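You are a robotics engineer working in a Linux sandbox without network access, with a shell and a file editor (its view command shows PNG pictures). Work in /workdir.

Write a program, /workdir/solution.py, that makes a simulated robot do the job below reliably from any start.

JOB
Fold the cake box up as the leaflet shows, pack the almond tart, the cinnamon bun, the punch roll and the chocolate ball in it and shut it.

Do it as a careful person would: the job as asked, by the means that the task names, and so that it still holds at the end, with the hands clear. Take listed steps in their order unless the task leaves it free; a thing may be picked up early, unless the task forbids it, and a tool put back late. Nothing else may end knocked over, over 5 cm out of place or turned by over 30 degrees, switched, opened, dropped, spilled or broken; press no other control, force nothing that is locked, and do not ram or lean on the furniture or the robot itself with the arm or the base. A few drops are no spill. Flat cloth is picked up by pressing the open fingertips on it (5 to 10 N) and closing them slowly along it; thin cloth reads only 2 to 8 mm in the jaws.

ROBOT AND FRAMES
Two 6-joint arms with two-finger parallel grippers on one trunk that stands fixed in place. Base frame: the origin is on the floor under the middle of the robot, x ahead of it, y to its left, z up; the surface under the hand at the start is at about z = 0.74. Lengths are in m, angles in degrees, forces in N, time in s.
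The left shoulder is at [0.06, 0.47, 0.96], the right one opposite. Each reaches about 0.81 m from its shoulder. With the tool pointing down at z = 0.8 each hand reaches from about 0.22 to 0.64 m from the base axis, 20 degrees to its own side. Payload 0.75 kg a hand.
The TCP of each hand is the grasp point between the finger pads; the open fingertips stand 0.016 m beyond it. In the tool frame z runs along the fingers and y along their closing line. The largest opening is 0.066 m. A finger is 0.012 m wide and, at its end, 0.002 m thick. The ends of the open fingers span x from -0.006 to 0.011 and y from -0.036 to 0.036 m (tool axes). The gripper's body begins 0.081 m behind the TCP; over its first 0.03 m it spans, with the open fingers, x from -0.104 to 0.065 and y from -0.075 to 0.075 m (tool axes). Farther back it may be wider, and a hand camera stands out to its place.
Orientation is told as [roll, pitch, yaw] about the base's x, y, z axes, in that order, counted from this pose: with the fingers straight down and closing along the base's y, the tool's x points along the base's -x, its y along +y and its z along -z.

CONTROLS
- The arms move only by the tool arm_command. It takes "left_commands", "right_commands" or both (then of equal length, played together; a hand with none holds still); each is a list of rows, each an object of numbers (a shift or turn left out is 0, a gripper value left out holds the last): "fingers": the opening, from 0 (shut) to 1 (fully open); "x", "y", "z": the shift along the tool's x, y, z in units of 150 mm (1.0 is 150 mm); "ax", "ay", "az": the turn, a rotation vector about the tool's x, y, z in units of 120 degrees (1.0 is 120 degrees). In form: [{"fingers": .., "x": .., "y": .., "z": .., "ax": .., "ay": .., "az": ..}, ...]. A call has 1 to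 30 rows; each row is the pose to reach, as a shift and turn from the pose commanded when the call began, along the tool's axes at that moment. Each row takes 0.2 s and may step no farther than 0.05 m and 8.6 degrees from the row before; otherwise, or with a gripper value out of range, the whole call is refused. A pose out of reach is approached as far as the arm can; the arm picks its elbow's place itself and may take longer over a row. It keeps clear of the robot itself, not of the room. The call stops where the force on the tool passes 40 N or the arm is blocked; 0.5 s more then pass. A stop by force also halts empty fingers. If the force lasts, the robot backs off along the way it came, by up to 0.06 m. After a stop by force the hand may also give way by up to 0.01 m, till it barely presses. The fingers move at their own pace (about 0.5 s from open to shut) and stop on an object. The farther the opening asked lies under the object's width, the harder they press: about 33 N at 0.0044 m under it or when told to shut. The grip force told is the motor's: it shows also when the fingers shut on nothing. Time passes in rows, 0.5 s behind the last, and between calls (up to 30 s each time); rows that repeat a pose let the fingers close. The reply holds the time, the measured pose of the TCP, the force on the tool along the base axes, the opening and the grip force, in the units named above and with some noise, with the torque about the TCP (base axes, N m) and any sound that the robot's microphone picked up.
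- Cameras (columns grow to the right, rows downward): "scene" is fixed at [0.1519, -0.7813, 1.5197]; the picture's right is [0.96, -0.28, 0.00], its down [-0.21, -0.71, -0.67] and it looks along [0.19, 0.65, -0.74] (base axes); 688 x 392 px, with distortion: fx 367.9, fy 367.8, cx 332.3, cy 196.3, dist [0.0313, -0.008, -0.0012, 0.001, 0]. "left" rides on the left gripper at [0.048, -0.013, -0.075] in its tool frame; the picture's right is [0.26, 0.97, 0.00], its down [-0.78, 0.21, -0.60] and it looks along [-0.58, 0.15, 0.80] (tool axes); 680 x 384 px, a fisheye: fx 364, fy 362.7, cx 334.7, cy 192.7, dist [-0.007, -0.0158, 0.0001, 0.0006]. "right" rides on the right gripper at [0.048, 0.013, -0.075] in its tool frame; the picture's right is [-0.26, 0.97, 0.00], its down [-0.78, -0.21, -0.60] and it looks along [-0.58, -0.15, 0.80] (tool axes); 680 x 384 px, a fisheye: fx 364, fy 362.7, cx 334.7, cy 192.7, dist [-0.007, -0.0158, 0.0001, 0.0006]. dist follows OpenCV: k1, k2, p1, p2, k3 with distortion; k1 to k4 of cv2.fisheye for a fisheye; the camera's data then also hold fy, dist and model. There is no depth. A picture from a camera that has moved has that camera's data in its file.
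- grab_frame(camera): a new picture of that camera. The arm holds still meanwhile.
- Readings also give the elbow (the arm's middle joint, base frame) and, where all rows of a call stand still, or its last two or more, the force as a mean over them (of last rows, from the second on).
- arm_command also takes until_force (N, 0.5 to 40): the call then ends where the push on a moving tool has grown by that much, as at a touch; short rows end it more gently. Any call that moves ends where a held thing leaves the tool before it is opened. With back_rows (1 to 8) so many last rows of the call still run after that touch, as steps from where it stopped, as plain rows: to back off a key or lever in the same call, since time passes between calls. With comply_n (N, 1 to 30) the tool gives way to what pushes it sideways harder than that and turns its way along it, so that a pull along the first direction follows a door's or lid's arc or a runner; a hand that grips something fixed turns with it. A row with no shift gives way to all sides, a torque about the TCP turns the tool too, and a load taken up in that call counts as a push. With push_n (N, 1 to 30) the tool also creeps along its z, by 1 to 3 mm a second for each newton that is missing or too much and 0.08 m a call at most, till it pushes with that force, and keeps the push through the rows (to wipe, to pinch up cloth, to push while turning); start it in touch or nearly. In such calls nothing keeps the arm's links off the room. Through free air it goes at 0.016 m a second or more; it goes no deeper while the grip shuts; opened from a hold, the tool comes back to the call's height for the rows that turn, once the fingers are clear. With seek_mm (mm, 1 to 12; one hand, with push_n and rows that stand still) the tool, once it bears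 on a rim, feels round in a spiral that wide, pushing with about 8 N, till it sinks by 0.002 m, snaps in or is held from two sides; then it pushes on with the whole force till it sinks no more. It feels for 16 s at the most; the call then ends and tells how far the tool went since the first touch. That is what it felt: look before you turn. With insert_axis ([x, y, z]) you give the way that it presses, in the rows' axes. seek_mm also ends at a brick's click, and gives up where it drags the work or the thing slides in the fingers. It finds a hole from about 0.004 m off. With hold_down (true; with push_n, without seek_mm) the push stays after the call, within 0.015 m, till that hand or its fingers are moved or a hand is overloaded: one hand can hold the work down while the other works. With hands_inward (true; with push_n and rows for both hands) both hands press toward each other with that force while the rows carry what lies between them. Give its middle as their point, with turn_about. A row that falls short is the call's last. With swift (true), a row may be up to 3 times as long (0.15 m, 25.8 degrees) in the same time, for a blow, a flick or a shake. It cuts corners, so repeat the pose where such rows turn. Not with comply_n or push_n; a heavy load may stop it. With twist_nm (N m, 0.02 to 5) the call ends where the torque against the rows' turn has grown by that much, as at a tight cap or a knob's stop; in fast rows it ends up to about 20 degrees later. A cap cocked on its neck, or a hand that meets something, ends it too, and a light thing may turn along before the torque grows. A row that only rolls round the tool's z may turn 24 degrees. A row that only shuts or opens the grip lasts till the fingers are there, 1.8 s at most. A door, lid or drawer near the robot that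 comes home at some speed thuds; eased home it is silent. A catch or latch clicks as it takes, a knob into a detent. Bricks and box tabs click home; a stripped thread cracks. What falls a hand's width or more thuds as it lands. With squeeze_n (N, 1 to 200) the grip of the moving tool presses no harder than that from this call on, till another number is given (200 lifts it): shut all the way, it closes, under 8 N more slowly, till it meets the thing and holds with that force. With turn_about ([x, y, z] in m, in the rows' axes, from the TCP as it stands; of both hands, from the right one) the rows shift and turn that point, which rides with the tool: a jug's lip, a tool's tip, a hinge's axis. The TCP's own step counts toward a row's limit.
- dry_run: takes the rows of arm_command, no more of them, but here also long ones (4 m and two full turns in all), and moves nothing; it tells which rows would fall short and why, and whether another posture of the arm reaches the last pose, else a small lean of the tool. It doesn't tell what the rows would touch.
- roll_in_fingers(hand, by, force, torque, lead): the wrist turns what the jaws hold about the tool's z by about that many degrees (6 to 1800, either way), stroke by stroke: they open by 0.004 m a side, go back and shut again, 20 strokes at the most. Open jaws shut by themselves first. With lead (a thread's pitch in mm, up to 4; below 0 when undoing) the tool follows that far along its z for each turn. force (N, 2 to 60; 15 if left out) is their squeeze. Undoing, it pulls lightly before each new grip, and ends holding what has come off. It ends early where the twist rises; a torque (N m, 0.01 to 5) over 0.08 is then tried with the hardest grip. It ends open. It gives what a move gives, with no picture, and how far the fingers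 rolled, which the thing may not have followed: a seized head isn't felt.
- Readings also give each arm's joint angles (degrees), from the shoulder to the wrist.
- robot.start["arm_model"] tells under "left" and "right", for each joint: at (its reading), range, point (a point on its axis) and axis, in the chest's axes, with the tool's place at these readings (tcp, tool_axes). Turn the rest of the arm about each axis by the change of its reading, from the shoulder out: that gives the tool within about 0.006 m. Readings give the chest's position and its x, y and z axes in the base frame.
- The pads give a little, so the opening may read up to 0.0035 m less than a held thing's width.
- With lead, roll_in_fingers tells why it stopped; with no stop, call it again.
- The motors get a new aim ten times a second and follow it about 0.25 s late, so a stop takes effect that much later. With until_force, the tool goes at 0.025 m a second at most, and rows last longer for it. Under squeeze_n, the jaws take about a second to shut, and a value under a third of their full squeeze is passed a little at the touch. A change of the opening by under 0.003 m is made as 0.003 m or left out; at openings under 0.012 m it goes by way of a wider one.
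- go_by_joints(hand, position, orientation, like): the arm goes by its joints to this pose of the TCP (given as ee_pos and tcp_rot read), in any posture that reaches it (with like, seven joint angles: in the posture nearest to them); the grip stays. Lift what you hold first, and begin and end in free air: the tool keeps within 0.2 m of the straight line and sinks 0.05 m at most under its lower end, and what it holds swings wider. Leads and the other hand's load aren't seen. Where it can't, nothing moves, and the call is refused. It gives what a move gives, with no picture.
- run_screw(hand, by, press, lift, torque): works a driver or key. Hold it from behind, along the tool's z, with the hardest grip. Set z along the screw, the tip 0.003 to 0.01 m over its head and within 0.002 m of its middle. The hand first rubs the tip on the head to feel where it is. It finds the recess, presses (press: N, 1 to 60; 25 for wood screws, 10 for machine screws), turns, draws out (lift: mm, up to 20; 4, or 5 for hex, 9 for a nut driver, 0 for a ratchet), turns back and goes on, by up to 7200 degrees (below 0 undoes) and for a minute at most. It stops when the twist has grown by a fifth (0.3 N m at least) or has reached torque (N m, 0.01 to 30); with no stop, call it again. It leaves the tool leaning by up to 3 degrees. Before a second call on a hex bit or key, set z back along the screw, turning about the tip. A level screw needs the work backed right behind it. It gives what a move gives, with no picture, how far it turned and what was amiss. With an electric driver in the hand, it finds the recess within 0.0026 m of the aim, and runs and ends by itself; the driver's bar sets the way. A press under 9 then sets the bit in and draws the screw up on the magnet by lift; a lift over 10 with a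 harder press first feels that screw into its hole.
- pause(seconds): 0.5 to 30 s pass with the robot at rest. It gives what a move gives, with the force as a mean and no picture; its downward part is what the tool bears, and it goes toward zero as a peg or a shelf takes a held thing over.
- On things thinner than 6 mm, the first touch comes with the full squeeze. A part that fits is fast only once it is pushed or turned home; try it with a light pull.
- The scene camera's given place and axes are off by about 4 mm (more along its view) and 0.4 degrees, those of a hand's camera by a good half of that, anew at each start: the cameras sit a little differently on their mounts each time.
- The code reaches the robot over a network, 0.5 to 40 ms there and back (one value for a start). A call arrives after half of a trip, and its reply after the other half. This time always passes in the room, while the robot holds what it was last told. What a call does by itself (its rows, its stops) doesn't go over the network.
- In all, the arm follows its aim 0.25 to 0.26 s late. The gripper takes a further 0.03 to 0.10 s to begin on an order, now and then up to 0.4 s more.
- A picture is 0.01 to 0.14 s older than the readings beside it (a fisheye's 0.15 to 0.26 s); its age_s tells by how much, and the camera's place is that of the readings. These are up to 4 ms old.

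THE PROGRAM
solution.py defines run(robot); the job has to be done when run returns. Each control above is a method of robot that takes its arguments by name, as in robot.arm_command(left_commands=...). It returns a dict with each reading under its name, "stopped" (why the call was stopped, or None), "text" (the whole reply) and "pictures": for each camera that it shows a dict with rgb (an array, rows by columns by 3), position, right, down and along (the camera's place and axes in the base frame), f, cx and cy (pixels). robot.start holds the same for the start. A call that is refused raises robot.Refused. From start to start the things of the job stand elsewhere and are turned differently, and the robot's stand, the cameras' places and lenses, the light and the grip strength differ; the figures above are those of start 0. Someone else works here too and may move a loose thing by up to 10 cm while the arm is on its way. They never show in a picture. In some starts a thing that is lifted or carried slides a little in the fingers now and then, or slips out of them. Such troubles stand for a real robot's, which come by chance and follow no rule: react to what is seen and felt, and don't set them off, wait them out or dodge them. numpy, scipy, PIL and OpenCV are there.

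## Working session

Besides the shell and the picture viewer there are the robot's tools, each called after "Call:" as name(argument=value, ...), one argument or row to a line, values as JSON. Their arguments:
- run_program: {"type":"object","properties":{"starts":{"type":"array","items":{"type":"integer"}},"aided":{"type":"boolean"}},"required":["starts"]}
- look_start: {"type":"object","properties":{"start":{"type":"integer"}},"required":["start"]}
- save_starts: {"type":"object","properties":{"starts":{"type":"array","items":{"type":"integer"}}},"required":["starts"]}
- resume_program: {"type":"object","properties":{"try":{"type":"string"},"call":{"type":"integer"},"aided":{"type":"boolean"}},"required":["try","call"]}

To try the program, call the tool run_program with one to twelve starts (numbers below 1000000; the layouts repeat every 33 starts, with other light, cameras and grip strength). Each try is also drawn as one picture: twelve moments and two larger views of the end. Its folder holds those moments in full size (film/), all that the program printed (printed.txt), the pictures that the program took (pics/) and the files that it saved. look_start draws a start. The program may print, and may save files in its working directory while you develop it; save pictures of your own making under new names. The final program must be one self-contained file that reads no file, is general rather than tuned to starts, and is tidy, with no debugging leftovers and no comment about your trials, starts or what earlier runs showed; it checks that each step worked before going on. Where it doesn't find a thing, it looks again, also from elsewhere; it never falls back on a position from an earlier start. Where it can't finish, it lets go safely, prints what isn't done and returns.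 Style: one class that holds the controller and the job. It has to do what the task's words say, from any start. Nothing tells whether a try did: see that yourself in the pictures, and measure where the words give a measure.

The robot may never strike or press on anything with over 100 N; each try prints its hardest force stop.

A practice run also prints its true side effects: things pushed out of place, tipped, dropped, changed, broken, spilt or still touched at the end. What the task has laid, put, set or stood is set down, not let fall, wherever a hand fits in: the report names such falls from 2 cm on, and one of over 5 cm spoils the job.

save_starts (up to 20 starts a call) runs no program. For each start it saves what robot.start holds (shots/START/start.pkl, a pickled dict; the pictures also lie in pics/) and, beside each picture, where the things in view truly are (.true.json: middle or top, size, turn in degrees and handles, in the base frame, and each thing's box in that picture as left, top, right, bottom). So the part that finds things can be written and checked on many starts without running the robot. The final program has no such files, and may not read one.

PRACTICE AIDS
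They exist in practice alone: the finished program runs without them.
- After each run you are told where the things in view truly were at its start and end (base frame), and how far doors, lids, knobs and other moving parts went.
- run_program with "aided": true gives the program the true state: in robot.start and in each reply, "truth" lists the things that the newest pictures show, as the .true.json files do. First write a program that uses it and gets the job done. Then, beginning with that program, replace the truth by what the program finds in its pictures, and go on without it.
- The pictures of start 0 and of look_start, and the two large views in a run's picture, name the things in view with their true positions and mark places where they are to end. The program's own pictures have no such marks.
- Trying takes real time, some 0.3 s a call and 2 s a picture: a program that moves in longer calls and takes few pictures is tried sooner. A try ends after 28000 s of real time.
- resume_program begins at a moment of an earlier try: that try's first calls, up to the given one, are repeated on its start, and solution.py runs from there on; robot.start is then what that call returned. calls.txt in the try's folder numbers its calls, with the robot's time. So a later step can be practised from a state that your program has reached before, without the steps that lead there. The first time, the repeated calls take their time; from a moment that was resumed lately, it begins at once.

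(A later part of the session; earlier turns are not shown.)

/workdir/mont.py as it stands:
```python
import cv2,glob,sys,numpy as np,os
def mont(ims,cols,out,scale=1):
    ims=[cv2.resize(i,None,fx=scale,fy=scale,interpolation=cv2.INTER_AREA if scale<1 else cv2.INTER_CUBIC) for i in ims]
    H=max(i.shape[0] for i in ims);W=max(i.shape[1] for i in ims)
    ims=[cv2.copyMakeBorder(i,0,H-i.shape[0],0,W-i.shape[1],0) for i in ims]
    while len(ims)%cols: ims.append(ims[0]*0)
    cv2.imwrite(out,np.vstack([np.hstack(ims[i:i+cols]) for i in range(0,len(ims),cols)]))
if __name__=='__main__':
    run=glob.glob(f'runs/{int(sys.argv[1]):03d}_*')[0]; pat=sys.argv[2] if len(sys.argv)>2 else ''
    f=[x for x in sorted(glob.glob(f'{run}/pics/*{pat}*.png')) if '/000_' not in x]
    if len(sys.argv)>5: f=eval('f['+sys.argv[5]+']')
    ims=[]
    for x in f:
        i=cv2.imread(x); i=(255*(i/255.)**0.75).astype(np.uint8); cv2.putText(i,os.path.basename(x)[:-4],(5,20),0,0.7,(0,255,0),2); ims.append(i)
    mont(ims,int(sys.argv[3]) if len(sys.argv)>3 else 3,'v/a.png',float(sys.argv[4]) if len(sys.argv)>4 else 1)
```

```bash
cd /workdir && ls && wc -l core.py dev.py && cat core.py
```

```text
__pycache__
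cal.pkl
cal1.py
cal2.py
cal3.py
core.py
dev.py
fing.py
fing2.py
fing3.py
fing4.py
kin.py
lay.py
lib.py
mont.py
mosaic.py
pics
plat.py
rect.py
runs
shots
show.py
solution.py
start0
tab.py
tab2.py
v
vis0.py
  494 core.py
  154 dev.py
  648 total
import cv2
import numpy as np
from scipy.ndimage import map_coordinates
from scipy.spatial.transform import Rotation

# Lengths are in millimetres and angles in degrees, except in calls to the robot.
TABLE = 740.0
HANDS = ('left', 'right')
SIDE = {'right': 1, 'left': -1}
DOWN = np.diag([-1.0, 1.0, -1.0])
EX, EY, EZ = np.eye(3)

# The arm: upper arm (forward, up), forearm, wrist to TCP.
UPPER, FORE, HAND = np.array([59.6, 0.0, 300.0]), 300.0, 199.7
TIP = np.array([3.7, 0.0, 16.0])
# Silhouette lines of the finger nearer to the hand camera and of the farther one.
FINGER_LINES = np.array([
    [[[9, 4.4, 14], [14, 18.1, -14]], [[7, -0.2, 16], [1.5, -0.25, 16]], [[-1.45, 0, 14], [-3.95, 0, -14]]],
    [[[9, 5.6, 14], [14, 20.5, -14]], [[7, -0.25, 16], [1.5, -0.25, 16]], [[-1.15, 0, 14], [-7.0, 0, -14]]]])


def mirrored(half):
    return half + [(-x, y) for x, y in half[::-1]]


def blank():
    """The panels of the box: name -> (parent, point on the crease, crease axis, outline), lying flat.

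    The origin is the middle of the floor; y runs towards the lid and x towards the right side.
    """
    panels = {
        'floor': (None, (0, 0), (1, 0), mirrored([(83.5, -87.1), (83.5, 87.1)])),
        'front': ('floor', (0, -87.1), (-1, 0), mirrored([(84.3, -139.2), (84.3, -87.1)])),
        'top': ('front', (0, -139.2), (-1, 0), mirrored([(81.3, -143.9), (82.5, -139.2)])),
        'inner': ('top', (0, -143.9), (-1, 0), mirrored(
            [(29.5, -194.5), (30.5, -196.2), (62, -196.2), (63, -194.5), (78.5, -194.5), (81.3, -143.9)])),
        'back': ('floor', (0, 87.1), (1, 0), mirrored([(83, 87.1), (83, 139.3)])),
        'lid': ('back', (0, 139.3), (1, 0), mirrored([(80.3, 139.3), (80.3, 307)])),
        'flap': ('lid', (0, 307), (1, 0), mirrored([(75, 307), (64, 352.4)])),
    }
    for s, tag in ((1, '+'), (-1, '-')):
        for name, parent, point, axis, outline in (
                ('side', 'floor', (83.5, 0), (0, -s), [(83.5, -84.7), (135.6, -84.7), (135.6, 84.7), (83.5, 84.7)]),
                ('ear', 'side' + tag, (110, -84.7), (-1, 0),
                 [(86, -144.4), (124.5, -144.4), (134.5, -126), (134.5, -84.7), (86, -84.7)]),
                ('heel', 'side' + tag, (110, 84.7), (1, 0),
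                 [(86.3, 84.7), (134.5, 84.7), (134.5, 122.5), (124.3, 142), (86.3, 142)]),
                ('wing', 'lid', (80.3, 222), (0, -s),
                 [(80.3, 143.8), (88, 146.5), (96, 152), (110.3, 168), (124.3, 192), (124.3, 284.6), (80.3, 302)])):
            panels[name + tag] = (parent, (s * point[0], point[1]), axis, [(s * x, y) for x, y in outline][::s])
    return panels


PANELS = blank()
NAMES = list(PANELS)
SLOTS = [[(s * 28, -84), (s * 28, -80.3), (s * 64.5, -80.3), (s * 64.5, -84)][::s] for s in (1, -1)]

# Layout of the estimated state: for each arm its joint offsets, base shift and camera mount;
# the scene camera's mount; the box's place (x, y, yaw) and its creases; the error of one picture.
ARM = {'left': 0, 'right': 15}
SCENE, BOX, SHOT, SIZE = 30, 36, 52, 58
CREASE = {name: BOX + 2 + i for i, name in enumerate(NAMES) if i}


def turn(axis, angle=None):
    """Rotation matrix about a unit axis, or of a rotation vector."""
    axis = np.asarray(axis, float)
    return cv2.Rodrigues(np.radians(axis if angle is None else axis * angle))[0]


def turn_vector(R):
    return Rotation.from_matrix(R).as_rotvec(degrees=True)


def unit(v):
    v = np.asarray(v, float)
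    return v / (np.linalg.norm(v, axis=-1, keepdims=True) + 1e-12)


def wrap(angle):
    return (angle + 180) % 360 - 180


def chain(hand, q):
    """TCP, tool axes and the (point, axis) of each joint at joint angles q."""
    s = SIDE[hand]
    shoulder = np.array([60.0, -470.0 * s, 960.0])
    A = turn(EZ, s * q[0])
    elbow = shoulder + A @ turn(EY, q[1]) @ UPPER
    F = A @ turn(EY, q[1] + q[2])
    wrist = elbow + FORE * F[:, 2]
    G = F @ turn(EZ, s * q[3])
    R = G @ turn(EY, q[4]) @ turn(EZ, s * q[5])
    joints = [(shoulder, s * EZ), (shoulder, A[:, 1]), (elbow, A[:, 1]),
              (wrist, s * F[:, 2]), (wrist, G[:, 1]), (wrist, s * R[:, 2])]
    return wrist + HAND * R[:, 2], R, joints


def solve(hand, p, R, like=None):
    """Joint angles of a tool pose, in the wrist posture nearest to `like`; None out of reach."""
    s = SIDE[hand]
    w = p - HAND * R[:, 2] - [60.0, -470.0 * s, 960.0]
    d, upper = np.linalg.norm(w), np.linalg.norm(UPPER)
    if not 60 < d < upper + FORE:
        return None
    heading, slope = np.degrees([np.arctan2(w[1], w[0]), np.arctan2(np.hypot(w[0], w[1]), w[2])])
    lift = slope - np.degrees(np.arccos((upper ** 2 + d * d - FORE ** 2) / (2 * upper * d))
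                              + np.arctan2(UPPER[0], UPPER[2]))
    fore = slope + np.degrees(np.arccos((FORE ** 2 + d * d - upper ** 2) / (2 * FORE * d)))
    M = (turn(EZ, heading) @ turn(EY, fore)).T @ R
    bend, roll = np.degrees([np.arccos(np.clip(M[2, 2], -1, 1)), np.arctan2(M[1, 2], M[0, 2])])
    if like is not None and abs(wrap(s * roll - like[3])) > 90:
        bend, roll = -bend, wrap(roll + 180)
    N = (turn(EZ, roll) @ turn(EY, bend)).T @ M
    return np.array([s * heading, lift, fore - lift, s * roll, bend, s * np.degrees(np.arctan2(N[1, 0], N[0, 0]))])


def servo_error(hand, q, press=0.0):
    """How far each joint sags past its command while the tool presses down, and how far friction holds it back."""
    p, R, joints = chain(hand, q)
    shoulder, elbow, wrist = joints[0][0], joints[2][0], joints[3][0]
    weights = [(shoulder + 0.65 * (elbow - shoulder), 8.8, 1), (elbow + 0.6 * (wrist - elbow), 8.3, 2),
               (wrist + R @ [-8, 0, 90], 7.4, 5), (p + R @ TIP, -press, 5)]
    load = np.array([sum(w * (a[1] * (c[0] - o[0]) - a[0] * (c[1] - o[1])) for c, w, k in weights if k >= j) / 1000
                     for j, (o, a) in enumerate(joints)])
    return load * [0, 0.152, 0.145, 0.85, 0.8, 0], np.array([0.24, 0.3 + 0.055 * abs(load[1]), 0.46, 0.15, 0.1, 0.38])


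def project(lens, position, axes, points):
    """Pixels of points for a camera at `position` whose `axes` are its right, down and along."""
    x, y, z = np.moveaxis((points - position) @ axes, -1, 0)
    k = lens['dist']
    if lens['model'] == 'fisheye':
        r = np.hypot(x, y) + 1e-9
        t = np.arctan2(r, z)
        scale = t * np.polyval([k[3], k[2], k[1], k[0], 1], t * t) / r
        u, v, unseen = x * scale, y * scale, t > 1.35
    else:
        x, y = x / np.maximum(z, 1), y / np.maximum(z, 1)
        r = x * x + y * y
        scale = np.polyval([k[4], k[1], k[0], 1], r)
        u = x * scale + 2 * k[2] * x * y + k[3] * (r + 2 * x * x)
        v = y * scale + 2 * k[3] * x * y + k[2] * (r + 2 * y * y)
        unseen = r > 2.5
    pixels = np.stack([u * lens['f'] + lens['cx'], v * lens['fy'] + lens['cy']], -1)
    pixels[unseen] = -1000
    return pixels


def panel_frames(x):
    """For each panel the rotation and shift that take its flat coordinates to the base frame."""
    frames = {'floor': (turn(EZ, x[BOX + 2]), np.array([x[BOX], x[BOX + 1], TABLE + 1]))}
    for name in NAMES[1:]:
        parent, point, axis, _ = PANELS[name]
        R, t = frames[parent]
        folded = R @ turn([*axis, 0], x[CREASE[name]])
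        frames[name] = folded, t + (R - folded) @ [*point, 0]
    return frames


def inside(outline, points):
    a = np.asarray(outline, float)
    b = np.roll(a, -1, 0)
    x, y = points[:, :1], points[:, 1:2]
    spans = (a[:, 1] > y) != (b[:, 1] > y)
    return (spans & (x < a[:, 0] + (y - a[:, 1]) * (b[:, 0] - a[:, 0]) / (b[:, 1] - a[:, 1] + 1e-9))).sum(1) % 2 == 1


def first_hit(frames, origin, points):
    """Distance along the rays from origin through the points to the nearest card, and that panel's index."""
    rays = unit(points - origin)
    depth, which = np.full(len(rays), np.inf), np.full(len(rays), -1)
    for i, name in enumerate(NAMES):
        R, t = frames[name]
        o, d = (origin - t) @ R, rays @ R
        s = -o[2] / np.where(abs(d[:, 2]) < 1e-9, 1e-9, d[:, 2])
        at = o[:2] + s[:, None] * d[:, :2]
        hit = (s > 0) & (s < depth) & inside(PANELS[name][3], at)
        if not i:
            hit &= ~inside(SLOTS[0], at) & ~inside(SLOTS[1], at)
        depth[hit], which[hit] = s[hit], i
    return depth, which


def edge_samples(step=5.0):
    """Points along all panel edges: panel index, flat place, direction and inward normal."""
    index, place, along = [], [], []
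    for i, outline in list(enumerate(p[3] for p in PANELS.values())) + [(0, s) for s in SLOTS]:
        corners = np.array(outline, float)
        for a, b in zip(corners, np.roll(corners, -1, 0)):
            length = np.linalg.norm(b - a)
            count = int((length - 3) / step)
            for k in range(count):
                index.append(i)
                place.append([*(a + unit(b - a) * (1.5 + (length - 3) * (k + 0.5) / count)), 0])
                along.append([*unit(b - a), 0])
    return np.array(index), np.array(place), np.array(along), np.cross(EZ, along)


EDGE_PANEL, EDGE_PLACE, EDGE_ALONG, EDGE_INWARD = edge_samples()


class Core:
    def __init__(self, robot):
        self.robot = robot
        self.reading = robot.start
        self.x = np.zeros(SIZE)
        arm = [1, 0.7, 0.7, 3, 3, 4, 6, 6, 4, 0.9, 0.9, 3.4, 0.25, 0.25, 0.25]
        self.P = np.diag(np.square(arm * 2 + [4, 4, 10, 0.5, 0.5, 0.5] + [15, 15, 3] + [0.01] * 13 + [1] * 6))
        self.aim = {}
        self.way = {hand: np.zeros(6) for hand in HANDS}
        self.goal = {}
        self.press = {hand: 0.0 for hand in HANDS}
        self.gap = {hand: 66.0 for hand in HANDS}
        self.calls = 0

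    # ---- where the hands and cameras truly are

    def joints(self, hand):
        r = self.reading
        R = Rotation.from_euler('xyz', r[hand + '_tcp_rot'], degrees=True).as_matrix() @ DOWN
        told = np.delete(r[hand + '_joint angles'], 2)
        q = solve(hand, 1000 * np.array(r[hand + '_ee_pos']), R, told)
        return told if q is None or abs(q - told).max() > 0.5 else q

    def tool(self, hand, q=None, x=None):
        x = (self.x if x is None else x)[ARM[hand]:]
        p, R, _ = chain(hand, (self.joints(hand) if q is None else q) + x[:6])
        return p + x[6:9], R

    def joints_for(self, hand, p, R, like=None):
        x = self.x[ARM[hand]:]
        q = solve(hand, p - x[6:9], R, like)
        return None if q is None else q - x[:6]

    def opening(self, hand):
        return 1000 * self.reading[hand + '_opening']

    @staticmethod
    def mount(hand, x):
        """Place and axes of a hand's camera in its tool frame."""
        s, x = SIDE[hand], x[ARM[hand]:]
        axes = np.array([[-0.2560 * s, -0.7757, -0.5768], [0.9667, -0.2054 * s, -0.1527 * s], [0, -0.5967, 0.8025]])
        return np.array([48, 12.45 * s, -74.6]) + axes @ x[9:12], axes @ turn(x[12:15])

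    def camera(self, shot, x=None):
        x = self.x if x is None else x
        if shot['name'] == 'scene':
            axes = np.c_[shot['right'], shot['down'], shot['along']]
            return 1000 * np.array(shot['position']) + axes @ x[SCENE:SCENE + 3], axes @ turn(x[SCENE + 3:SCENE + 6])
        p, R = self.tool(shot['name'], shot['joints'], x)
        place, axes = self.mount(shot['name'], x)
        return p + R @ place + x[SHOT:SHOT + 3], turn(x[SHOT + 3:SHOT + 6]) @ R @ axes

    def call(self, control, **arguments):
        self.calls += 1
        reply = getattr(self.robot, control)(**arguments)
        if 'time' in reply:
            self.reading = reply
        self.reply = reply
        return reply

    def photo(self, name):
        if name != 'scene':
            self.call('pause', seconds=0.5)
        shot = dict(self.call('grab_frame', camera=name)['pictures'][name], name=name)
        if name != 'scene':
            shot['joints'], shot['opening'] = self.joints(name), self.opening(name)
        self.x[SHOT:] = 0
        self.P[SHOT:], self.P[:, SHOT:] = 0, 0
        self.P[SHOT:, SHOT:] = np.diag(np.square([0.5] * 3 + [0.12] * 3))
        return shot

    # ---- fitting the model to pictures

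    def fit(self, shot, find_edges, rounds=7):
        """Updates the state from the edges in one picture; returns the share of them that agree.

        find_edges(x, spread) gives a function from a state to pixels, and for each of those the pixel found in
        the picture, the edge's normal there and whether it was found.
        """
        x, P = self.x.copy(), self.P.copy()
        information = np.linalg.inv(self.P)
        for k in range(rounds):
            spread = P + self.P * 0.3 ** k
            pixels, normal, search = find_edges(x)
            if len(normal) < 8:
                return 0.0
            here = pixels(x)
            J = np.zeros((len(here), SIZE))
            for i in self.free(shot):
                J[:, i] = ((pixels(x + 0.01 * np.eye(SIZE)[i]) - here) * normal).sum(1) / 0.01
            sigma = np.sqrt(np.einsum('ij,jk,ik->i', J, spread, J))
            offset, found = search(here, np.clip(2.5 * sigma + 2.5, 3, 45))
            step = np.zeros(SIZE)
            for scale in (1, 0.5, 0.25, 0.25):
                noise = np.hypot(0.7, scale * sigma)
                weight = found / (1 + ((offset - J @ step) / noise) ** 2) / (4 * noise ** 2)
                P = np.linalg.inv(information + J.T @ (J * weight[:, None]))
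                step = P @ (J.T @ (weight * offset) - information @ (x - self.x))
            x = x + step
        self.x, self.P = x, (P + P.T) / 2
        self.debug = here, normal, offset, found
        return float(np.mean(abs(offset - J @ step)[found] < 1.5)) if found.any() else 0.0

    @staticmethod
    def free(shot):
        own = range(SCENE, BOX) if shot['name'] == 'scene' else \
            [*range(ARM[shot['name']], ARM[shot['name']] + 15), *range(SHOT, SIZE)]
        return [*own, *range(BOX, SHOT)]

    @staticmethod
    def profiles(image, pixels, normal, reach=48, outside=0.0):
        steps = np.arange(-reach, reach + 0.1, 0.5)
        at = pixels[:, None] + normal[:, None] * steps[:, None]
        return steps, map_coordinates(image, [at[..., 1], at[..., 0]], order=1, cval=outside)

    @staticmethod
    def best_step(steps, score, width, least):
        """The strongest peak of each row of scores within the width, preferring near ones."""
        peak = (score[:, 1:-1] >= score[:, :-2]) & (score[:, 1:-1] > score[:, 2:]) & (score[:, :-2] > 0) & (score[:, 2:] > 0)
        near = np.clip(1 - 0.5 * (steps[1:-1] / width[:, None]) ** 2, 0, 1) * (abs(steps[1:-1]) <= width[:, None])
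        rated = np.where(peak & (score[:, 1:-1] > least), np.minimum(score[:, 1:-1], 6 * least) * near + 0.01 * score[:, 1:-1] * (near > 0), 0)
        k, i = rated.argmax(1) + 1, np.arange(len(score))
        a, b, c = score[i, k - 1], score[i, k], score[i, k + 1]
        return steps[k] + np.clip(0.25 * (a - c) / np.minimum(a - 2 * b + c, -1e-9), -0.5, 0.5), rated.max(1) > 0

    def fit_fingers(self, shot):
        hand = shot['name']
        points, along, core = [], [], []
        for s, lines in zip((SIDE[hand], -SIDE[hand]), FINGER_LINES):
            pad = np.array([0, s * shot['opening'] / 2, 0])
            for a, b in lines * [1, s, 1]:
                for t in np.linspace(0, 1, 10 if abs(a[2] - b[2]) else 5):
                    points.append(pad + a + t * (b - a))
                    along.append(unit(b - a))
                    core.append(pad + [4, 0.5 * s, 0])
        points, along, core = np.array(points), np.array(along), np.array(core)
        grey = cv2.GaussianBlur(shot['rgb'].astype(np.float32).mean(2), (0, 0), 0.7)

        def find_edges(x):
            def pixels(state, at=points):
                return project(shot, *self.mount(hand, state), at)
            normal = unit(pixels(x, points + 0.1 * along) - pixels(x)) @ [[0, -1], [1, 0]]
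            normal *= -np.sign(((pixels(x, core) - pixels(x)) * normal).sum(1))[:, None]

            def search(here, width):
                steps, values = self.profiles(grey, here, normal)
                rise = (values[:, 4:] - values[:, :-4]) * (values[:, :-4] < 0.6 * values[:, 4:])
                return self.best_step(steps[2:-2], rise, width, 20)
            return pixels, normal, search
        return self.fit(shot, find_edges)

    def fit_box(self, shot, inner_edges=True):
        rgb = cv2.GaussianBlur(shot['rgb'].astype(np.float32), (0, 0), 0.8)
        tint = np.log((rgb[..., 0] + 8) / (rgb[..., 2] + 8))
        blue, light = np.log(rgb[..., 2] + 8), np.log(rgb.mean(2) + 8)
        bright = rgb.max(2)
        dark = cv2.dilate((bright < 0.27 * np.percentile(bright, 90)).astype(np.float32), np.ones((5, 5)))
        height, width_ = bright.shape

        def find_edges(x):
            frames = panel_frames(x)
            eye, axes = self.camera(shot, x)
            R = np.array([frames[n][0] for n in NAMES])[EDGE_PANEL]
            shift = np.array([frames[n][1] for n in NAMES])[EDGE_PANEL]
            points = np.einsum('nij,nj->ni', R, EDGE_PLACE) + shift
            along, inward = np.einsum('nij,nj->ni', R, EDGE_ALONG), np.einsum('nij,nj->ni', R, EDGE_INWARD)
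            ray, distance = unit(points - eye), np.linalg.norm(points - eye, axis=1)
            across = unit(np.cross(ray, along))
            facing = (across * inward).sum(1)
            across *= np.sign(facing)[:, None]
            # The silhouette is the edge of whichever face of the card lies farther out.
            place = EDGE_PLACE - 0.8 * np.sign((across * R[:, :, 2]).sum(1))[:, None] * EZ
            gap = across * (distance * 1.6 / shot['f'])[:, None]
            depth_in, own = first_hit(frames, eye, points + gap)
            depth_out, behind = first_hit(frames, eye, points - gap)
            far_out = first_hit(frames, eye, points - 2.2 * gap)[1]
            uv = project(shot, eye, axes, points)
            seen = (own == EDGE_PANEL) & (abs(facing) > 0.1) & (uv > 3).all(1) & (uv < [width_ - 4, height - 4]).all(1)
            outline = (behind < 0) & (far_out < 0)
            normals = np.array([frames[n][0][:, 2] for n in NAMES])
            bent = abs((normals[behind] * R[:, :, 2]).sum(1)) < 0.85
            overlap = (behind >= 0) & (far_out == behind) & (depth_out > distance + 8) & bent
            use = seen & (outline | (overlap & inner_edges))
            panel, place, outline = EDGE_PANEL[use], place[use], outline[use]
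            normal = unit(project(shot, eye, axes, points[use] + 0.1 * along[use]) - uv[use]) @ [[0, -1], [1, 0]]
            normal *= np.sign(((project(shot, eye, axes, (points + gap)[use]) - uv[use]) * normal).sum(1))[:, None]

            def pixels(state):
                moved = panel_frames(state)
                turned = np.array([moved[n][0] for n in NAMES])[panel]
                at = np.einsum('nij,nj->ni', turned, place) + np.array([moved[n][1] for n in NAMES])[panel]
                return project(shot, *self.camera(shot, state), at)

            def search(here, width):
                def rise(image):
                    values = self.profiles(image, here, normal)[1]
                    return values[:, 6:] - values[:, :-6]
                steps, hidden = self.profiles(dark, here, normal, outside=1.0)
                score = np.where(outline[:, None], np.minimum(rise(tint), -2 * rise(blue)),
                                 abs(rise(light)) * (abs(rise(tint)) < 0.2))
                score[(hidden[:, 6:] > 0) | (hidden[:, :-6] > 0)] = 0
                self.debug_kind = outline
                return self.best_step(steps[3:-3], score, width, 0.08)
            return pixels, normal, search
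        return self.fit(shot, find_edges)

    def loosen(self, shift=0.0, yaw=0.0, **creases):
        for i, sigma in [(BOX, shift), (BOX + 1, shift), (BOX + 2, yaw)]:
            self.P[i, i] += sigma ** 2

    def expect(self, name, angle, sigma):
        i = CREASE[name]
        self.x[i] = angle
        self.P[i], self.P[:, i] = 0, 0
        self.P[i, i] = sigma ** 2

    # ---- moving

    def jump(self, hand, q):
        """Goes by the joints to these angles, which also fixes the pose commanded."""
        way = np.sign(q - self.joints(hand))
        sag, friction = servo_error(hand, q)
        aim = q - sag + friction * way
        p, R, _ = chain(hand, aim)
        position, orientation = np.round(p / 1000, 5), Rotation.from_matrix(R @ DOWN).as_euler('xyz', degrees=True)
        self.call('go_by_joints', hand=hand, position=position.tolist(), orientation=orientation.tolist(),
                  like=np.insert(q, 2, 0).tolist())
        self.aim[hand], self.way[hand], self.goal[hand] = aim, way, q

    def send(self, plans, **options):
        """Plays rows of (joint aims, opening in mm or None) for one or both hands."""
        count = max(map(len, plans.values()))
        for first in range(0, count, 30):
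            commands = {}
            for hand, plan in plans.items():
                p0, R0, _ = chain(hand, self.aim[hand])
                rows = []
                for k in range(first, min(first + 30, count)):
                    aim, opening = plan[min(k, len(plan) - 1)]
                    p, R, _ = chain(hand, aim)
                    row = dict(zip(('x', 'y', 'z', 'ax', 'ay', 'az'),
                                   [*((p - p0) @ R0 / 150).tolist(), *(turn_vector(R0.T @ R) / 120).tolist()]))
                    if opening is not None:
                        row['fingers'] = float(np.clip(opening / 66, 0, 1))
                    rows.append(row)
                commands[hand + '_commands'] = rows
                self.aim[hand] = aim
            if self.call('arm_command', **commands, **options)['stopped']:
                for hand in plans:
                    self.aim[hand] = self.goal[hand] = self.joints(hand)
                return False
        return True

    def plan(self, hand, poses, speed=25.0, spin=6.5, press=0.0, jaws=66.0):
        """Rows that take the tool through (TCP, axes, opening) poses, making up for sag and friction."""
        q, rows = self.goal[hand], []
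        p0, R0 = self.tool(hand, q)
        way, before, pressed = self.way[hand], self.gap[hand], self.press[hand]
        for p, R, opening in poses:
            twist = turn_vector(R @ R0.T)
            opening = before if opening is None else opening
            count = int(np.ceil(max(1, np.linalg.norm(p - p0) / speed, np.linalg.norm(twist) / spin,
                                    abs(press - pressed) / 6, abs(opening - before) / jaws)))
            for t in np.arange(1, count + 1) / count:
                new = self.joints_for(hand, p0 + t * (p - p0), turn(twist * t) @ R0, q)
                if new is None:
                    raise ValueError(f'out of reach {p}')
                way = np.where(abs(new - q) > 0.02, np.sign(new - q), way)
                q = new
                sag, friction = servo_error(hand, q, pressed + t * (press - pressed))
                rows.append((q - sag + friction * way, before + t * (opening - before)))
            p0, R0, before, pressed = p, R, opening, press
        self.goal[hand], self.way[hand], self.press[hand], self.gap[hand] = q, way, press, before
        return rows

    def move(self, hand, poses, speed=25.0, spin=6.5, press=0.0, jaws=66.0, wait=0, **options):
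        rows = self.plan(hand, poses, speed, spin, press, jaws)
        return self.send({hand: rows + rows[-1:] * wait}, **options)

    def trim(self, hand, tolerance=0.7, tries=4):
        """Nudges the joints until the tool has come to its goal."""
        goal = self.goal[hand]
        friction = servo_error(hand, goal)[1]
        for _ in range(tries):
            error = goal - self.joints(hand)
            off = abs(error) * [9, 9, 6, 3.5, 3.5, 1] > 0.6 * tolerance
            if not off.any():
                break
            way = np.where(off, np.sign(error), self.way[hand])
            aim = self.aim[hand] + off * error + 0.8 * friction * (way - self.way[hand])
            self.way[hand] = way
            self.send({hand: [(aim, None)] * 2})
```

```bash
cd /workdir && cat dev.py && cat solution.py && cat mont.py
```

```text
from core import *
import pickle,os,glob
from mont import mont
np.set_printoptions(precision=1,suppress=True,linewidth=220)
TN={'front':'front wall','top':'wall top','inner':'inner wall','back':'back wall','lid':'lid','flap':'lid flap','side+':'right side','side-':'left side','ear+':'right front ear','ear-':'left front ear','heel+':'right back ear','heel-':'left back ear','wing+':'right lid wing','wing-':'left lid wing'}
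class Dev(Core):
    def T(s): return {t['name']:t for t in s.reply.get('truth',[])} if hasattr(s,'reply') else {t['name']:t for t in s.reading.get('truth',[])}
    def true_state(s):
        T=s.T();ang={k:T['cake box '+v]['now'] for k,v in TN.items() if 'cake box '+v in T}
        b=T.get('cake box')
        return (None if b is None else (np.array(b['centre'])*1000,b['yaw'],b['tilt'])),ang
    def show(s,tag,hand='right'):
        b,a=s.true_state();p,R=s.tool(hand);F=panel_frames(s.x)['floor'];op=s.opening(hand)
        tips=[(p+R@(TIP+[0,k*op/2,0])-F[1])@F[0]+[0,0,1] for k in (1,-1)]
        r=s.reading
        print(f'[{s.calls}] {tag}: tips',*tips,'op',round(op,1),'F',np.round(r[hand+'_contact_force']@F[0]),'g',r[hand+'_gripper_force'],'| box',*(b or ()),{k:v for k,v in a.items() if abs(v)>0.5},r['stopped'] or '',*[l for l in r['text'].split('\n') if 'sound' in l or 'hear' in l])
    def sync(s,angles=True):
        b,a=s.true_state()
        for k,v in a.items(): s.expect(k,v,1)
    def draw(s,shot,tag):
        im=(255*(shot['rgb'][...,::-1]/255.)**0.8).astype(np.uint8);im=cv2.resize(im,None,fx=2,fy=2,interpolation=cv2.INTER_CUBIC)
        here,n,off,found=s.debug
        for u,v,o,f in zip(here,n,off,found):
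            cv2.circle(im,tuple(np.int32(u*2+.5)),2,(0,200,0) if f and abs(o)<1.5 else (0,0,255) if f else (255,0,0),-1)
        cv2.imwrite(f'fit_{s.calls:04d}_{tag}.png',im)
    def B(s,p):
        R,t=panel_frames(s.x)['floor'];return t-EZ+R@np.array(p,float)
    def V(s,v): return panel_frames(s.x)['floor'][0]@np.array(v,float)
    def axes(s,z,y):
        z=unit(s.V(z));y=s.V(y);y=unit(y-z*(y@z));return np.c_[np.cross(y,z),y,z]
    def save(s,tag):
        d={k:v for k,v in s.__dict__.items() if k not in('robot',)};pickle.dump(d,open(f'state_{tag}.pkl','wb'));print('checkpoint',tag,s.calls)
    def load(s,run,tag):
        d=pickle.load(open(glob.glob(f'/workdir/runs/{run:03d}_*/state_{tag}.pkl')[0],'rb'));s.__dict__.update(d)
        if 'gap' not in d: s.gap={h:s.opening(h) for h in HANDS}
    def start(s,hands=('right',)):
        b,_=s.true_state();s.x[BOX:BOX+3]=[b[0][0],b[0][1],b[1]];s.P[BOX:BOX+3,BOX:BOX+3]=np.diag([.3,.3,.2])**2
        for h in HANDS: s.jump(h,solve(h,np.array([300,-400*SIDE[h],1000.]),DOWN))
        sh=s.photo('scene');print('scene',s.fit_box(sh));s.draw(sh,'scene')
        for h in hands:
            for k,(Y,z,yaw,tilt) in enumerate([(40,200,0,(0,10)),(-30,130,-50,(15,0)),(-80,110,50,(-15,-10)),(60,150,100,(0,-20)),(-100,120,-95,(0,0)),(0,120,0,(10,25))] if h=='right' else [(-100,180,0,(-15,0)),(-120,130,50,(-25,0)),(-90,110,-50,(-30,-10)),(-130,150,-90,(-10,0))]):
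                R=turn([tilt[0],tilt[1],0])@turn(EZ,yaw)@DOWN;q=s.joints_for(h,s.B([10,Y,z]),R)
                if q is None or q[1]>66 or abs(q[5])>170: print('skip',k);continue
                s.jump(h,q);sh=s.photo(h)
                if k<2: a=s.fit_fingers(sh)
                print(h,k,round(a,2),round(s.fit_box(sh),2),s.x[ARM[h]:ARM[h]+15]);s.draw(sh,h)
            if len(hands)>1: s.jump(h,solve(h,np.array([300,-400*SIDE[h],1000.]),DOWN))
    def refit(s,h='right',shift=5,yaw=2,tag=None):
        sh=s.photo(h);s.sync();s.loosen(shift,yaw);a=s.fit_box(sh)
        if tag: s.draw(sh,tag)
        return a
    def track(s):
        T=s.T();s.sync()
        F=panel_frames(np.zeros(SIZE)+np.r_[np.zeros(BOX+3),s.x[BOX+3:]]);a=[];b=[]
        PV={'side+':(83.5,0),'side-':(-83.5,0),'front':(0,-87.1),'back':(0,87.1),'lid':(0,139.3),'top':(0,-139.2),'flap':(0,307)}
        for k,v in PV.items():
            t=T.get('cake box '+TN[k])
            if t: R,o=F[k];a.append((R@[*v,0]+o)[:2]);b.append(1000*np.array(t['pivot'][:2]))
        if 'cake box' in T: a.append([0,0]);b.append(1000*np.array(T['cake box']['centre'][:2]))
        a=np.array(a)@[1,1j];b=np.array(b)@[1,1j]
        r=((b-b.mean())*np.conj(a-a.mean())).sum();r/=abs(r);o=b.mean()-r*a.mean()
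        s.x[BOX:BOX+3]=[o.real,o.imag,np.degrees(np.angle(r))%360]
    def hover(s,h,p,R,z=110):
        p0,R0=s.tool(h,s.goal[h])
        if p0[2]<TABLE+z-5: s.move(h,[(np.r_[p0[:2],TABLE+z],R0,None)])
        q=s.joints_for(h,np.r_[p[:2],TABLE+z],R);s.jump(h,q)
    def facing(s,h,p,u,flip=None):
        c=[]
        for sg in (1,-1):
            R=np.c_[np.cross(sg*u,-EZ),sg*u,-EZ];q=s.joints_for(h,p,R);c.append((abs(q[5]) if flip is None else -sg*flip,sg,R))
        return min(c,key=lambda t:t[0])[1:]
    def stance(s,name,along=0,flip=None,h='right'):
        parent,pt,ax,_=PANELS[name];R,t=panel_frames(s.x)[parent];ax=np.array([*ax,0.])
        c=t+R@(np.array([*pt,0])+along*ax);c[2]=TABLE;a=R@ax;u=unit(np.cross(EZ,a))
        sg,R0=s.facing(h,c+30*EZ,u,flip)
        def pose(d,z,roll,op,cmd=None):
            Rr=turn(np.cross(u,EZ),roll)@R0
            return c+d*u+(z+1.4)*EZ-Rr@(TIP+[0,-sg*op/2,0]),Rr,op if cmd is None else cmd
        return pose
    def grip(s,h): return s.reading[h+'_gripper_force']
    def raise_flap(s,name,w,along=0,flip=None,over=50,h='right',F=18,d=-9,shut=5,leave=True):
        s.track();pose=s.stance(name,along,flip);wide=w+3-d;r0=-np.degrees(1.85/wide)
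        s.hover(h,*pose(d,0,r0,wide)[:2])
        s.move(h,[pose(d,20,r0,wide),pose(d,6,r0,wide)],squeeze_n=200);s.trim(h)
        s.move(h,[pose(d,2,r0,wide)],speed=3,press=F,wait=1);s.show('down')
        op=wide-3
        for k in range(5):
            while op>shut:
                op=max(shut,op-3.5)
                s.move(h,[pose(d,2,r0 if op>w-5 else 0,op+1,op)],press=F,wait=1)
                if s.grip(h)>3.5: break
            s.show(f'squeeze {op:.0f}')
            if op<=shut: break
            held=s.opening(h);roll=45 if k else 24
            s.move(h,[pose(d,2,roll,held-1,op)],spin=5,press=F);s.show(f'roll {roll}')
            op=min(66,held+4)
            s.move(h,[pose(d,2,roll,op),pose(d,2,roll,op),pose(d,2,r0,op)],press=F);s.show('back')
            op-=2
        s.move(h,[pose(d,2,over,shut)],press=F*0.6,wait=1);s.show('over')
        s.move(h,[pose(d,2,10,shut)],press=F*0.6)
        s.move(h,[pose(d,4,0,shut),pose(d,5,0,40)],speed=6);s.show('opened')
        s.move(h,[pose(d,70,0,40)]);s.show('off')
    def held(s,name,spot,toward,h,span):
        """pose(angle,back,op) of a hand that pinches the panel at spot with its fingers along toward"""
        def make(sg):
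            z=unit(np.array([*toward,0.]));A=np.c_[np.cross(sg*EZ,z),sg*EZ,z]
            def pose(angle,back=0,op=0):
                x=s.x.copy();x[CREASE[name]]=angle;R,t=panel_frames(x)[name]
                return t+R@(np.array([*spot,0])-back*z)-R@A@TIP,R@A,op
            return pose
        def cost(pose):
            qs=[s.joints_for(h,*pose(g)[:2]) for g in np.linspace(*span,8)]
            if any(q is None for q in qs): return 1e9
            return abs(np.unwrap([q[5] for q in qs],period=360)).max()
        c=[(cost(make(sg)),sg) for sg in (1,-1)];print('wrist',c)
        return make(min(c)[1])
    def bend(s,name,spot,toward,goal,rest,h='right',gap=24,least=-99):
        s.track();a0=max(least,s.x[CREASE[name]]);pose=s.held(name,spot,toward,h,(a0,goal))
        s.hover(h,*pose(a0,60)[:2])
        s.move(h,[pose(a0,40,gap),pose(a0,0,gap)]);s.trim(h);s.show('near')
        s.move(h,[pose(a0)],wait=2,squeeze_n=200);s.show('shut')
        s.move(h,[pose(k) for k in np.linspace(a0,goal,int((goal-a0)/6.2)+2)[1:]],spin=7,wait=1);s.show(f'turn {goal:.0f}')
        s.move(h,[pose(k) for k in np.linspace(goal,rest,int((goal-rest)/6.2)+2)[1:]],spin=7)
        s.move(h,[pose(rest,0,20)],wait=2);s.move(h,[pose(rest,45,20)]);s.show('off')
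    def drag(s,to,h='right',at=(0,0),F=20):
        s.track();b0=s.x[BOX:BOX+3].copy();to=np.array(to,float);to[2]=b0[2]+wrap(to[2]-b0[2])
        sg,R0=s.facing(h,s.B([*at,30]),s.V([0,1,0]))
        def pose(t,z):
            b=b0+t*(to-b0);R=turn(EZ,b[2]-b0[2])@R0
            return np.r_[b[:2],TABLE+z]+turn(EZ,b[2])@[*at,0]-R@TIP,R,66
        s.hover(h,*pose(0,0)[:2])
        s.move(h,[pose(0,25),pose(0,8)]);s.move(h,[pose(0,3.4)],speed=3,press=F,wait=1);s.show('down')
        s.move(h,[pose(1,3.4)],speed=10,spin=2.5,press=F,wait=1);s.show('dragged')
        s.move(h,[pose(1,8)],speed=4);s.move(h,[pose(1,80)]);s.show('off')
    def rel(s,tag,name,h='right'):
        x=s.x.copy();P=s.P.copy();s.track();parent,pt,ax,_=PANELS[name];R,t=panel_frames(s.x)[parent]
        c=t+R@[*pt,0];u=unit(np.cross(EZ,R@[*ax,0.]));p,Rt=s.tool(h);op=s.opening(h)
        tips=sorted([(round(float((v-c)@u),1),round(float(v[2]-TABLE),1)) for v in [p+Rt@(TIP+[0,k*op/2,0]) for k in (1,-1)]])
        a=s.true_state()[1];F=np.array(s.reading[h+'_contact_force'])
        print(f'[{s.calls}] {tag}: in {tips[0]} out {tips[1]} op {op:.1f} g {s.grip(h)} Fu {F@u:.0f} Fz {F[2]:.0f} |',*[a.get(n) for n in (['front','top','inner'] if name in('top','inner','front') else [name])],s.reading['stopped'] or '')
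        s.x=x;s.P=P
    def lift(s,name,w,d,F,over,rolls=(12,24,36,48),along=0,h='right'):
        print('---',name,'d',d,'F',F,'over',over)
        s.track();pose=s.stance(name,along);wide=min(66,w+3-d);r0=-np.degrees(2.1/wide)
        s.hover(h,*pose(d,0,r0,wide)[:2])
        s.move(h,[pose(d,20,r0,wide),pose(d,6,r0,wide)]);s.trim(h)
        s.move(h,[pose(d,2,r0,wide)],speed=3,press=F,wait=1);s.rel('down',name)
        op=w-d-over
        s.move(h,[pose(d,2,r0,w-d-1,op)],press=F,wait=1);s.rel('squeeze',name)
        for r in rolls:
            ok=s.move(h,[pose(d,2,r,w-d-1-r/20,op)],spin=4.5,press=F);s.rel(f'roll {r}',name)
            if name=='wing-': print(s.joints(h),s.goal[h],s.reading['text'][:150] if r==36 else '')
            if s.grip(h)<1 or not ok: break
        s.move(h,[pose(d,2,r,66),pose(d,2,r,66),pose(d,2,10,66)],press=F);s.move(h,[pose(d,60,0,66)]);s.rel('off',name)
import sys;sys.path.insert(0,'/workdir')
from dev import *
def run(robot):
    s=Dev(robot);s.load(29,'b');h='right'
    s.lift('inner',50.6,-10,30,6.5);s.photo('scene')
    s.lift('wing+',44,-7,30,5,along=-15);s.photo('scene')
    s.lift('flap',45.4,-7,30,6);s.photo('scene')
    s.lift('wing-',44,-7,30,6,along=15);s.photo('scene');s.save('a')
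import cv2,glob,sys,numpy as np,os
def mont(ims,cols,out,scale=1):
    ims=[cv2.resize(i,None,fx=scale,fy=scale,interpolation=cv2.INTER_AREA if scale<1 else cv2.INTER_CUBIC) for i in ims]
    H=max(i.shape[0] for i in ims);W=max(i.shape[1] for i in ims)
    ims=[cv2.copyMakeBorder(i,0,H-i.shape[0],0,W-i.shape[1],0) for i in ims]
    while len(ims)%cols: ims.append(ims[0]*0)
    cv2.imwrite(out,np.vstack([np.hstack(ims[i:i+cols]) for i in range(0,len(ims),cols)]))
if __name__=='__main__':
    run=glob.glob(f'runs/{int(sys.argv[1]):03d}_*')[0]; pat=sys.argv[2] if len(sys.argv)>2 else ''
    f=[x for x in sorted(glob.glob(f'{run}/pics/*{pat}*.png')) if '/000_' not in x]
    if len(sys.argv)>5: f=eval('f['+sys.argv[5]+']')
    ims=[]
    for x in f:
        i=cv2.imread(x); i=(255*(i/255.)**0.75).astype(np.uint8); cv2.putText(i,os.path.basename(x)[:-4],(5,20),0,0.7,(0,255,0),2); ims.append(i)
    mont(ims,int(sys.argv[3]) if len(sys.argv)>3 else 3,'v/a.png',float(sys.argv[4]) if len(sys.argv)>4 else 1)
```

```bash
cd /workdir && ls runs | tail -5 && cat runs/033_start12/printed.txt | head -70 && ls runs/033_start12 runs/033_start12/pics runs/033_start12/film && cat shots/12/*.true.json 2>/dev/null | head -c 100; ls pics | head; ls shots/12
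```

```text
029_start12
030_start12
031_start12
032_start12
033_start12
--- inner d -10 F 30 over 6.5
[205] down: in (-11.4, 2.4) out (52.0, 0.3) op 63.4 g 0.0 Fu -6 Fz 22 | 0.1 0.0 -0.0 
[206] squeeze: in (-8.5, 2.6) out (49.0, 0.9) op 57.5 g 9.7 Fu 9 Fz 12 | -0.0 0.3 -0.1 
[207] roll 12: in (-8.3, 3.0) out (47.8, 14.2) op 57.2 g 8.6 Fu 9 Fz 12 | -0.0 7.0 7.6 
[208] roll 24: in (-7.5, 3.6) out (44.0, 25.6) op 56.0 g 4.6 Fu 9 Fz 10 | -0.0 13.4 14.1 
[209] roll 36: in (-7.9, 3.8) out (35.6, 34.4) op 53.2 g 0.0 Fu 5 Fz 14 | -0.0 0.3 2.8 
[211] off: in (-2.3, 61.3) out (63.6, 61.4) op 66.0 g 0.1 Fu -11 Fz 2 | -0.0 0.5 2.8 
--- wing+ d -7 F 30 over 5
[220] down: in (-3.6, 3.3) out (50.1, 1.4) op 53.7 g 0.1 Fu -1 Fz 25 | 0.9 
[221] squeeze: in (-2.8, 3.0) out (45.2, 1.8) op 48.0 g 7.8 Fu 11 Fz 28 | 1.3 
[222] roll 12: in (-2.9, 3.2) out (43.5, 13.6) op 47.6 g 6.4 Fu 12 Fz 30 | 16.7 
[223] roll 24: in (-3.0, 3.4) out (39.7, 22.8) op 46.9 g 3.6 Fu 13 Fz 29 | 29.5 
[224] roll 36: in (-3.0, 3.5) out (34.3, 30.8) op 46.2 g 1.3 Fu 15 Fz 30 | 42.3 
[225] roll 48: in (-3.3, 3.3) out (27.1, 37.0) op 45.4 g 0.1 Fu 16 Fz 33 | 54.3 
Traceback (most recent call last):
  File "solution.py", line 6, in run
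    s.lift('wing+',44,-7,30,5,along=-15);s.photo('scene')
    ~~~~~~^^^^^^^^^^^^^^^^^^^^^^^^^^^^^^
  File "/workdir/dev.py", line 154, in lift
    s.move(h,[pose(d,2,r,66),pose(d,2,r,66),pose(d,2,10,66)],press=F);s.move(h,[pose(d,60,0,66)]);s.rel('off',name)
                                                                      ~~~~~~^^^^^^^^^^^^^^^^^^^^^
  File "/workdir/core.py", line 480, in move
    return self.send({hand: rows + rows[-1:] * wait}, **options)
           ~~~~~~~~~^^^^^^^^^^^^^^^^^^^^^^^^^^^^^^^^^^^^^^^^^^^^
  File "/workdir/core.py", line 450, in send
    if self.call('arm_command', **commands, **options)['stopped']:
       ~~~~~~~~~^^^^^^^^^^^^^^^^^^^^^^^^^^^^^^^^^^^^^^
  File "/workdir/core.py", line 257, in call
    reply = getattr(self.robot, control)(**arguments)
Refused: row 1 steps farther than a row can; nothing moved
runs/033_start12:
calls.txt
film
film.png
pics
printed.txt
solution.py

runs/033_start12/film:
00_254s.png
01_254s.png
02_254s.png
03_254s.png
04_268s.png
05_268s.png
06_271s.png
07_271s.png
08_286s.png
09_286s.png
10_288s.png
11_288s.png

runs/033_start12/pics:
236_scene.json
236_scene.png
252_scene.json
252_scene.png
pics
start.pkl
```

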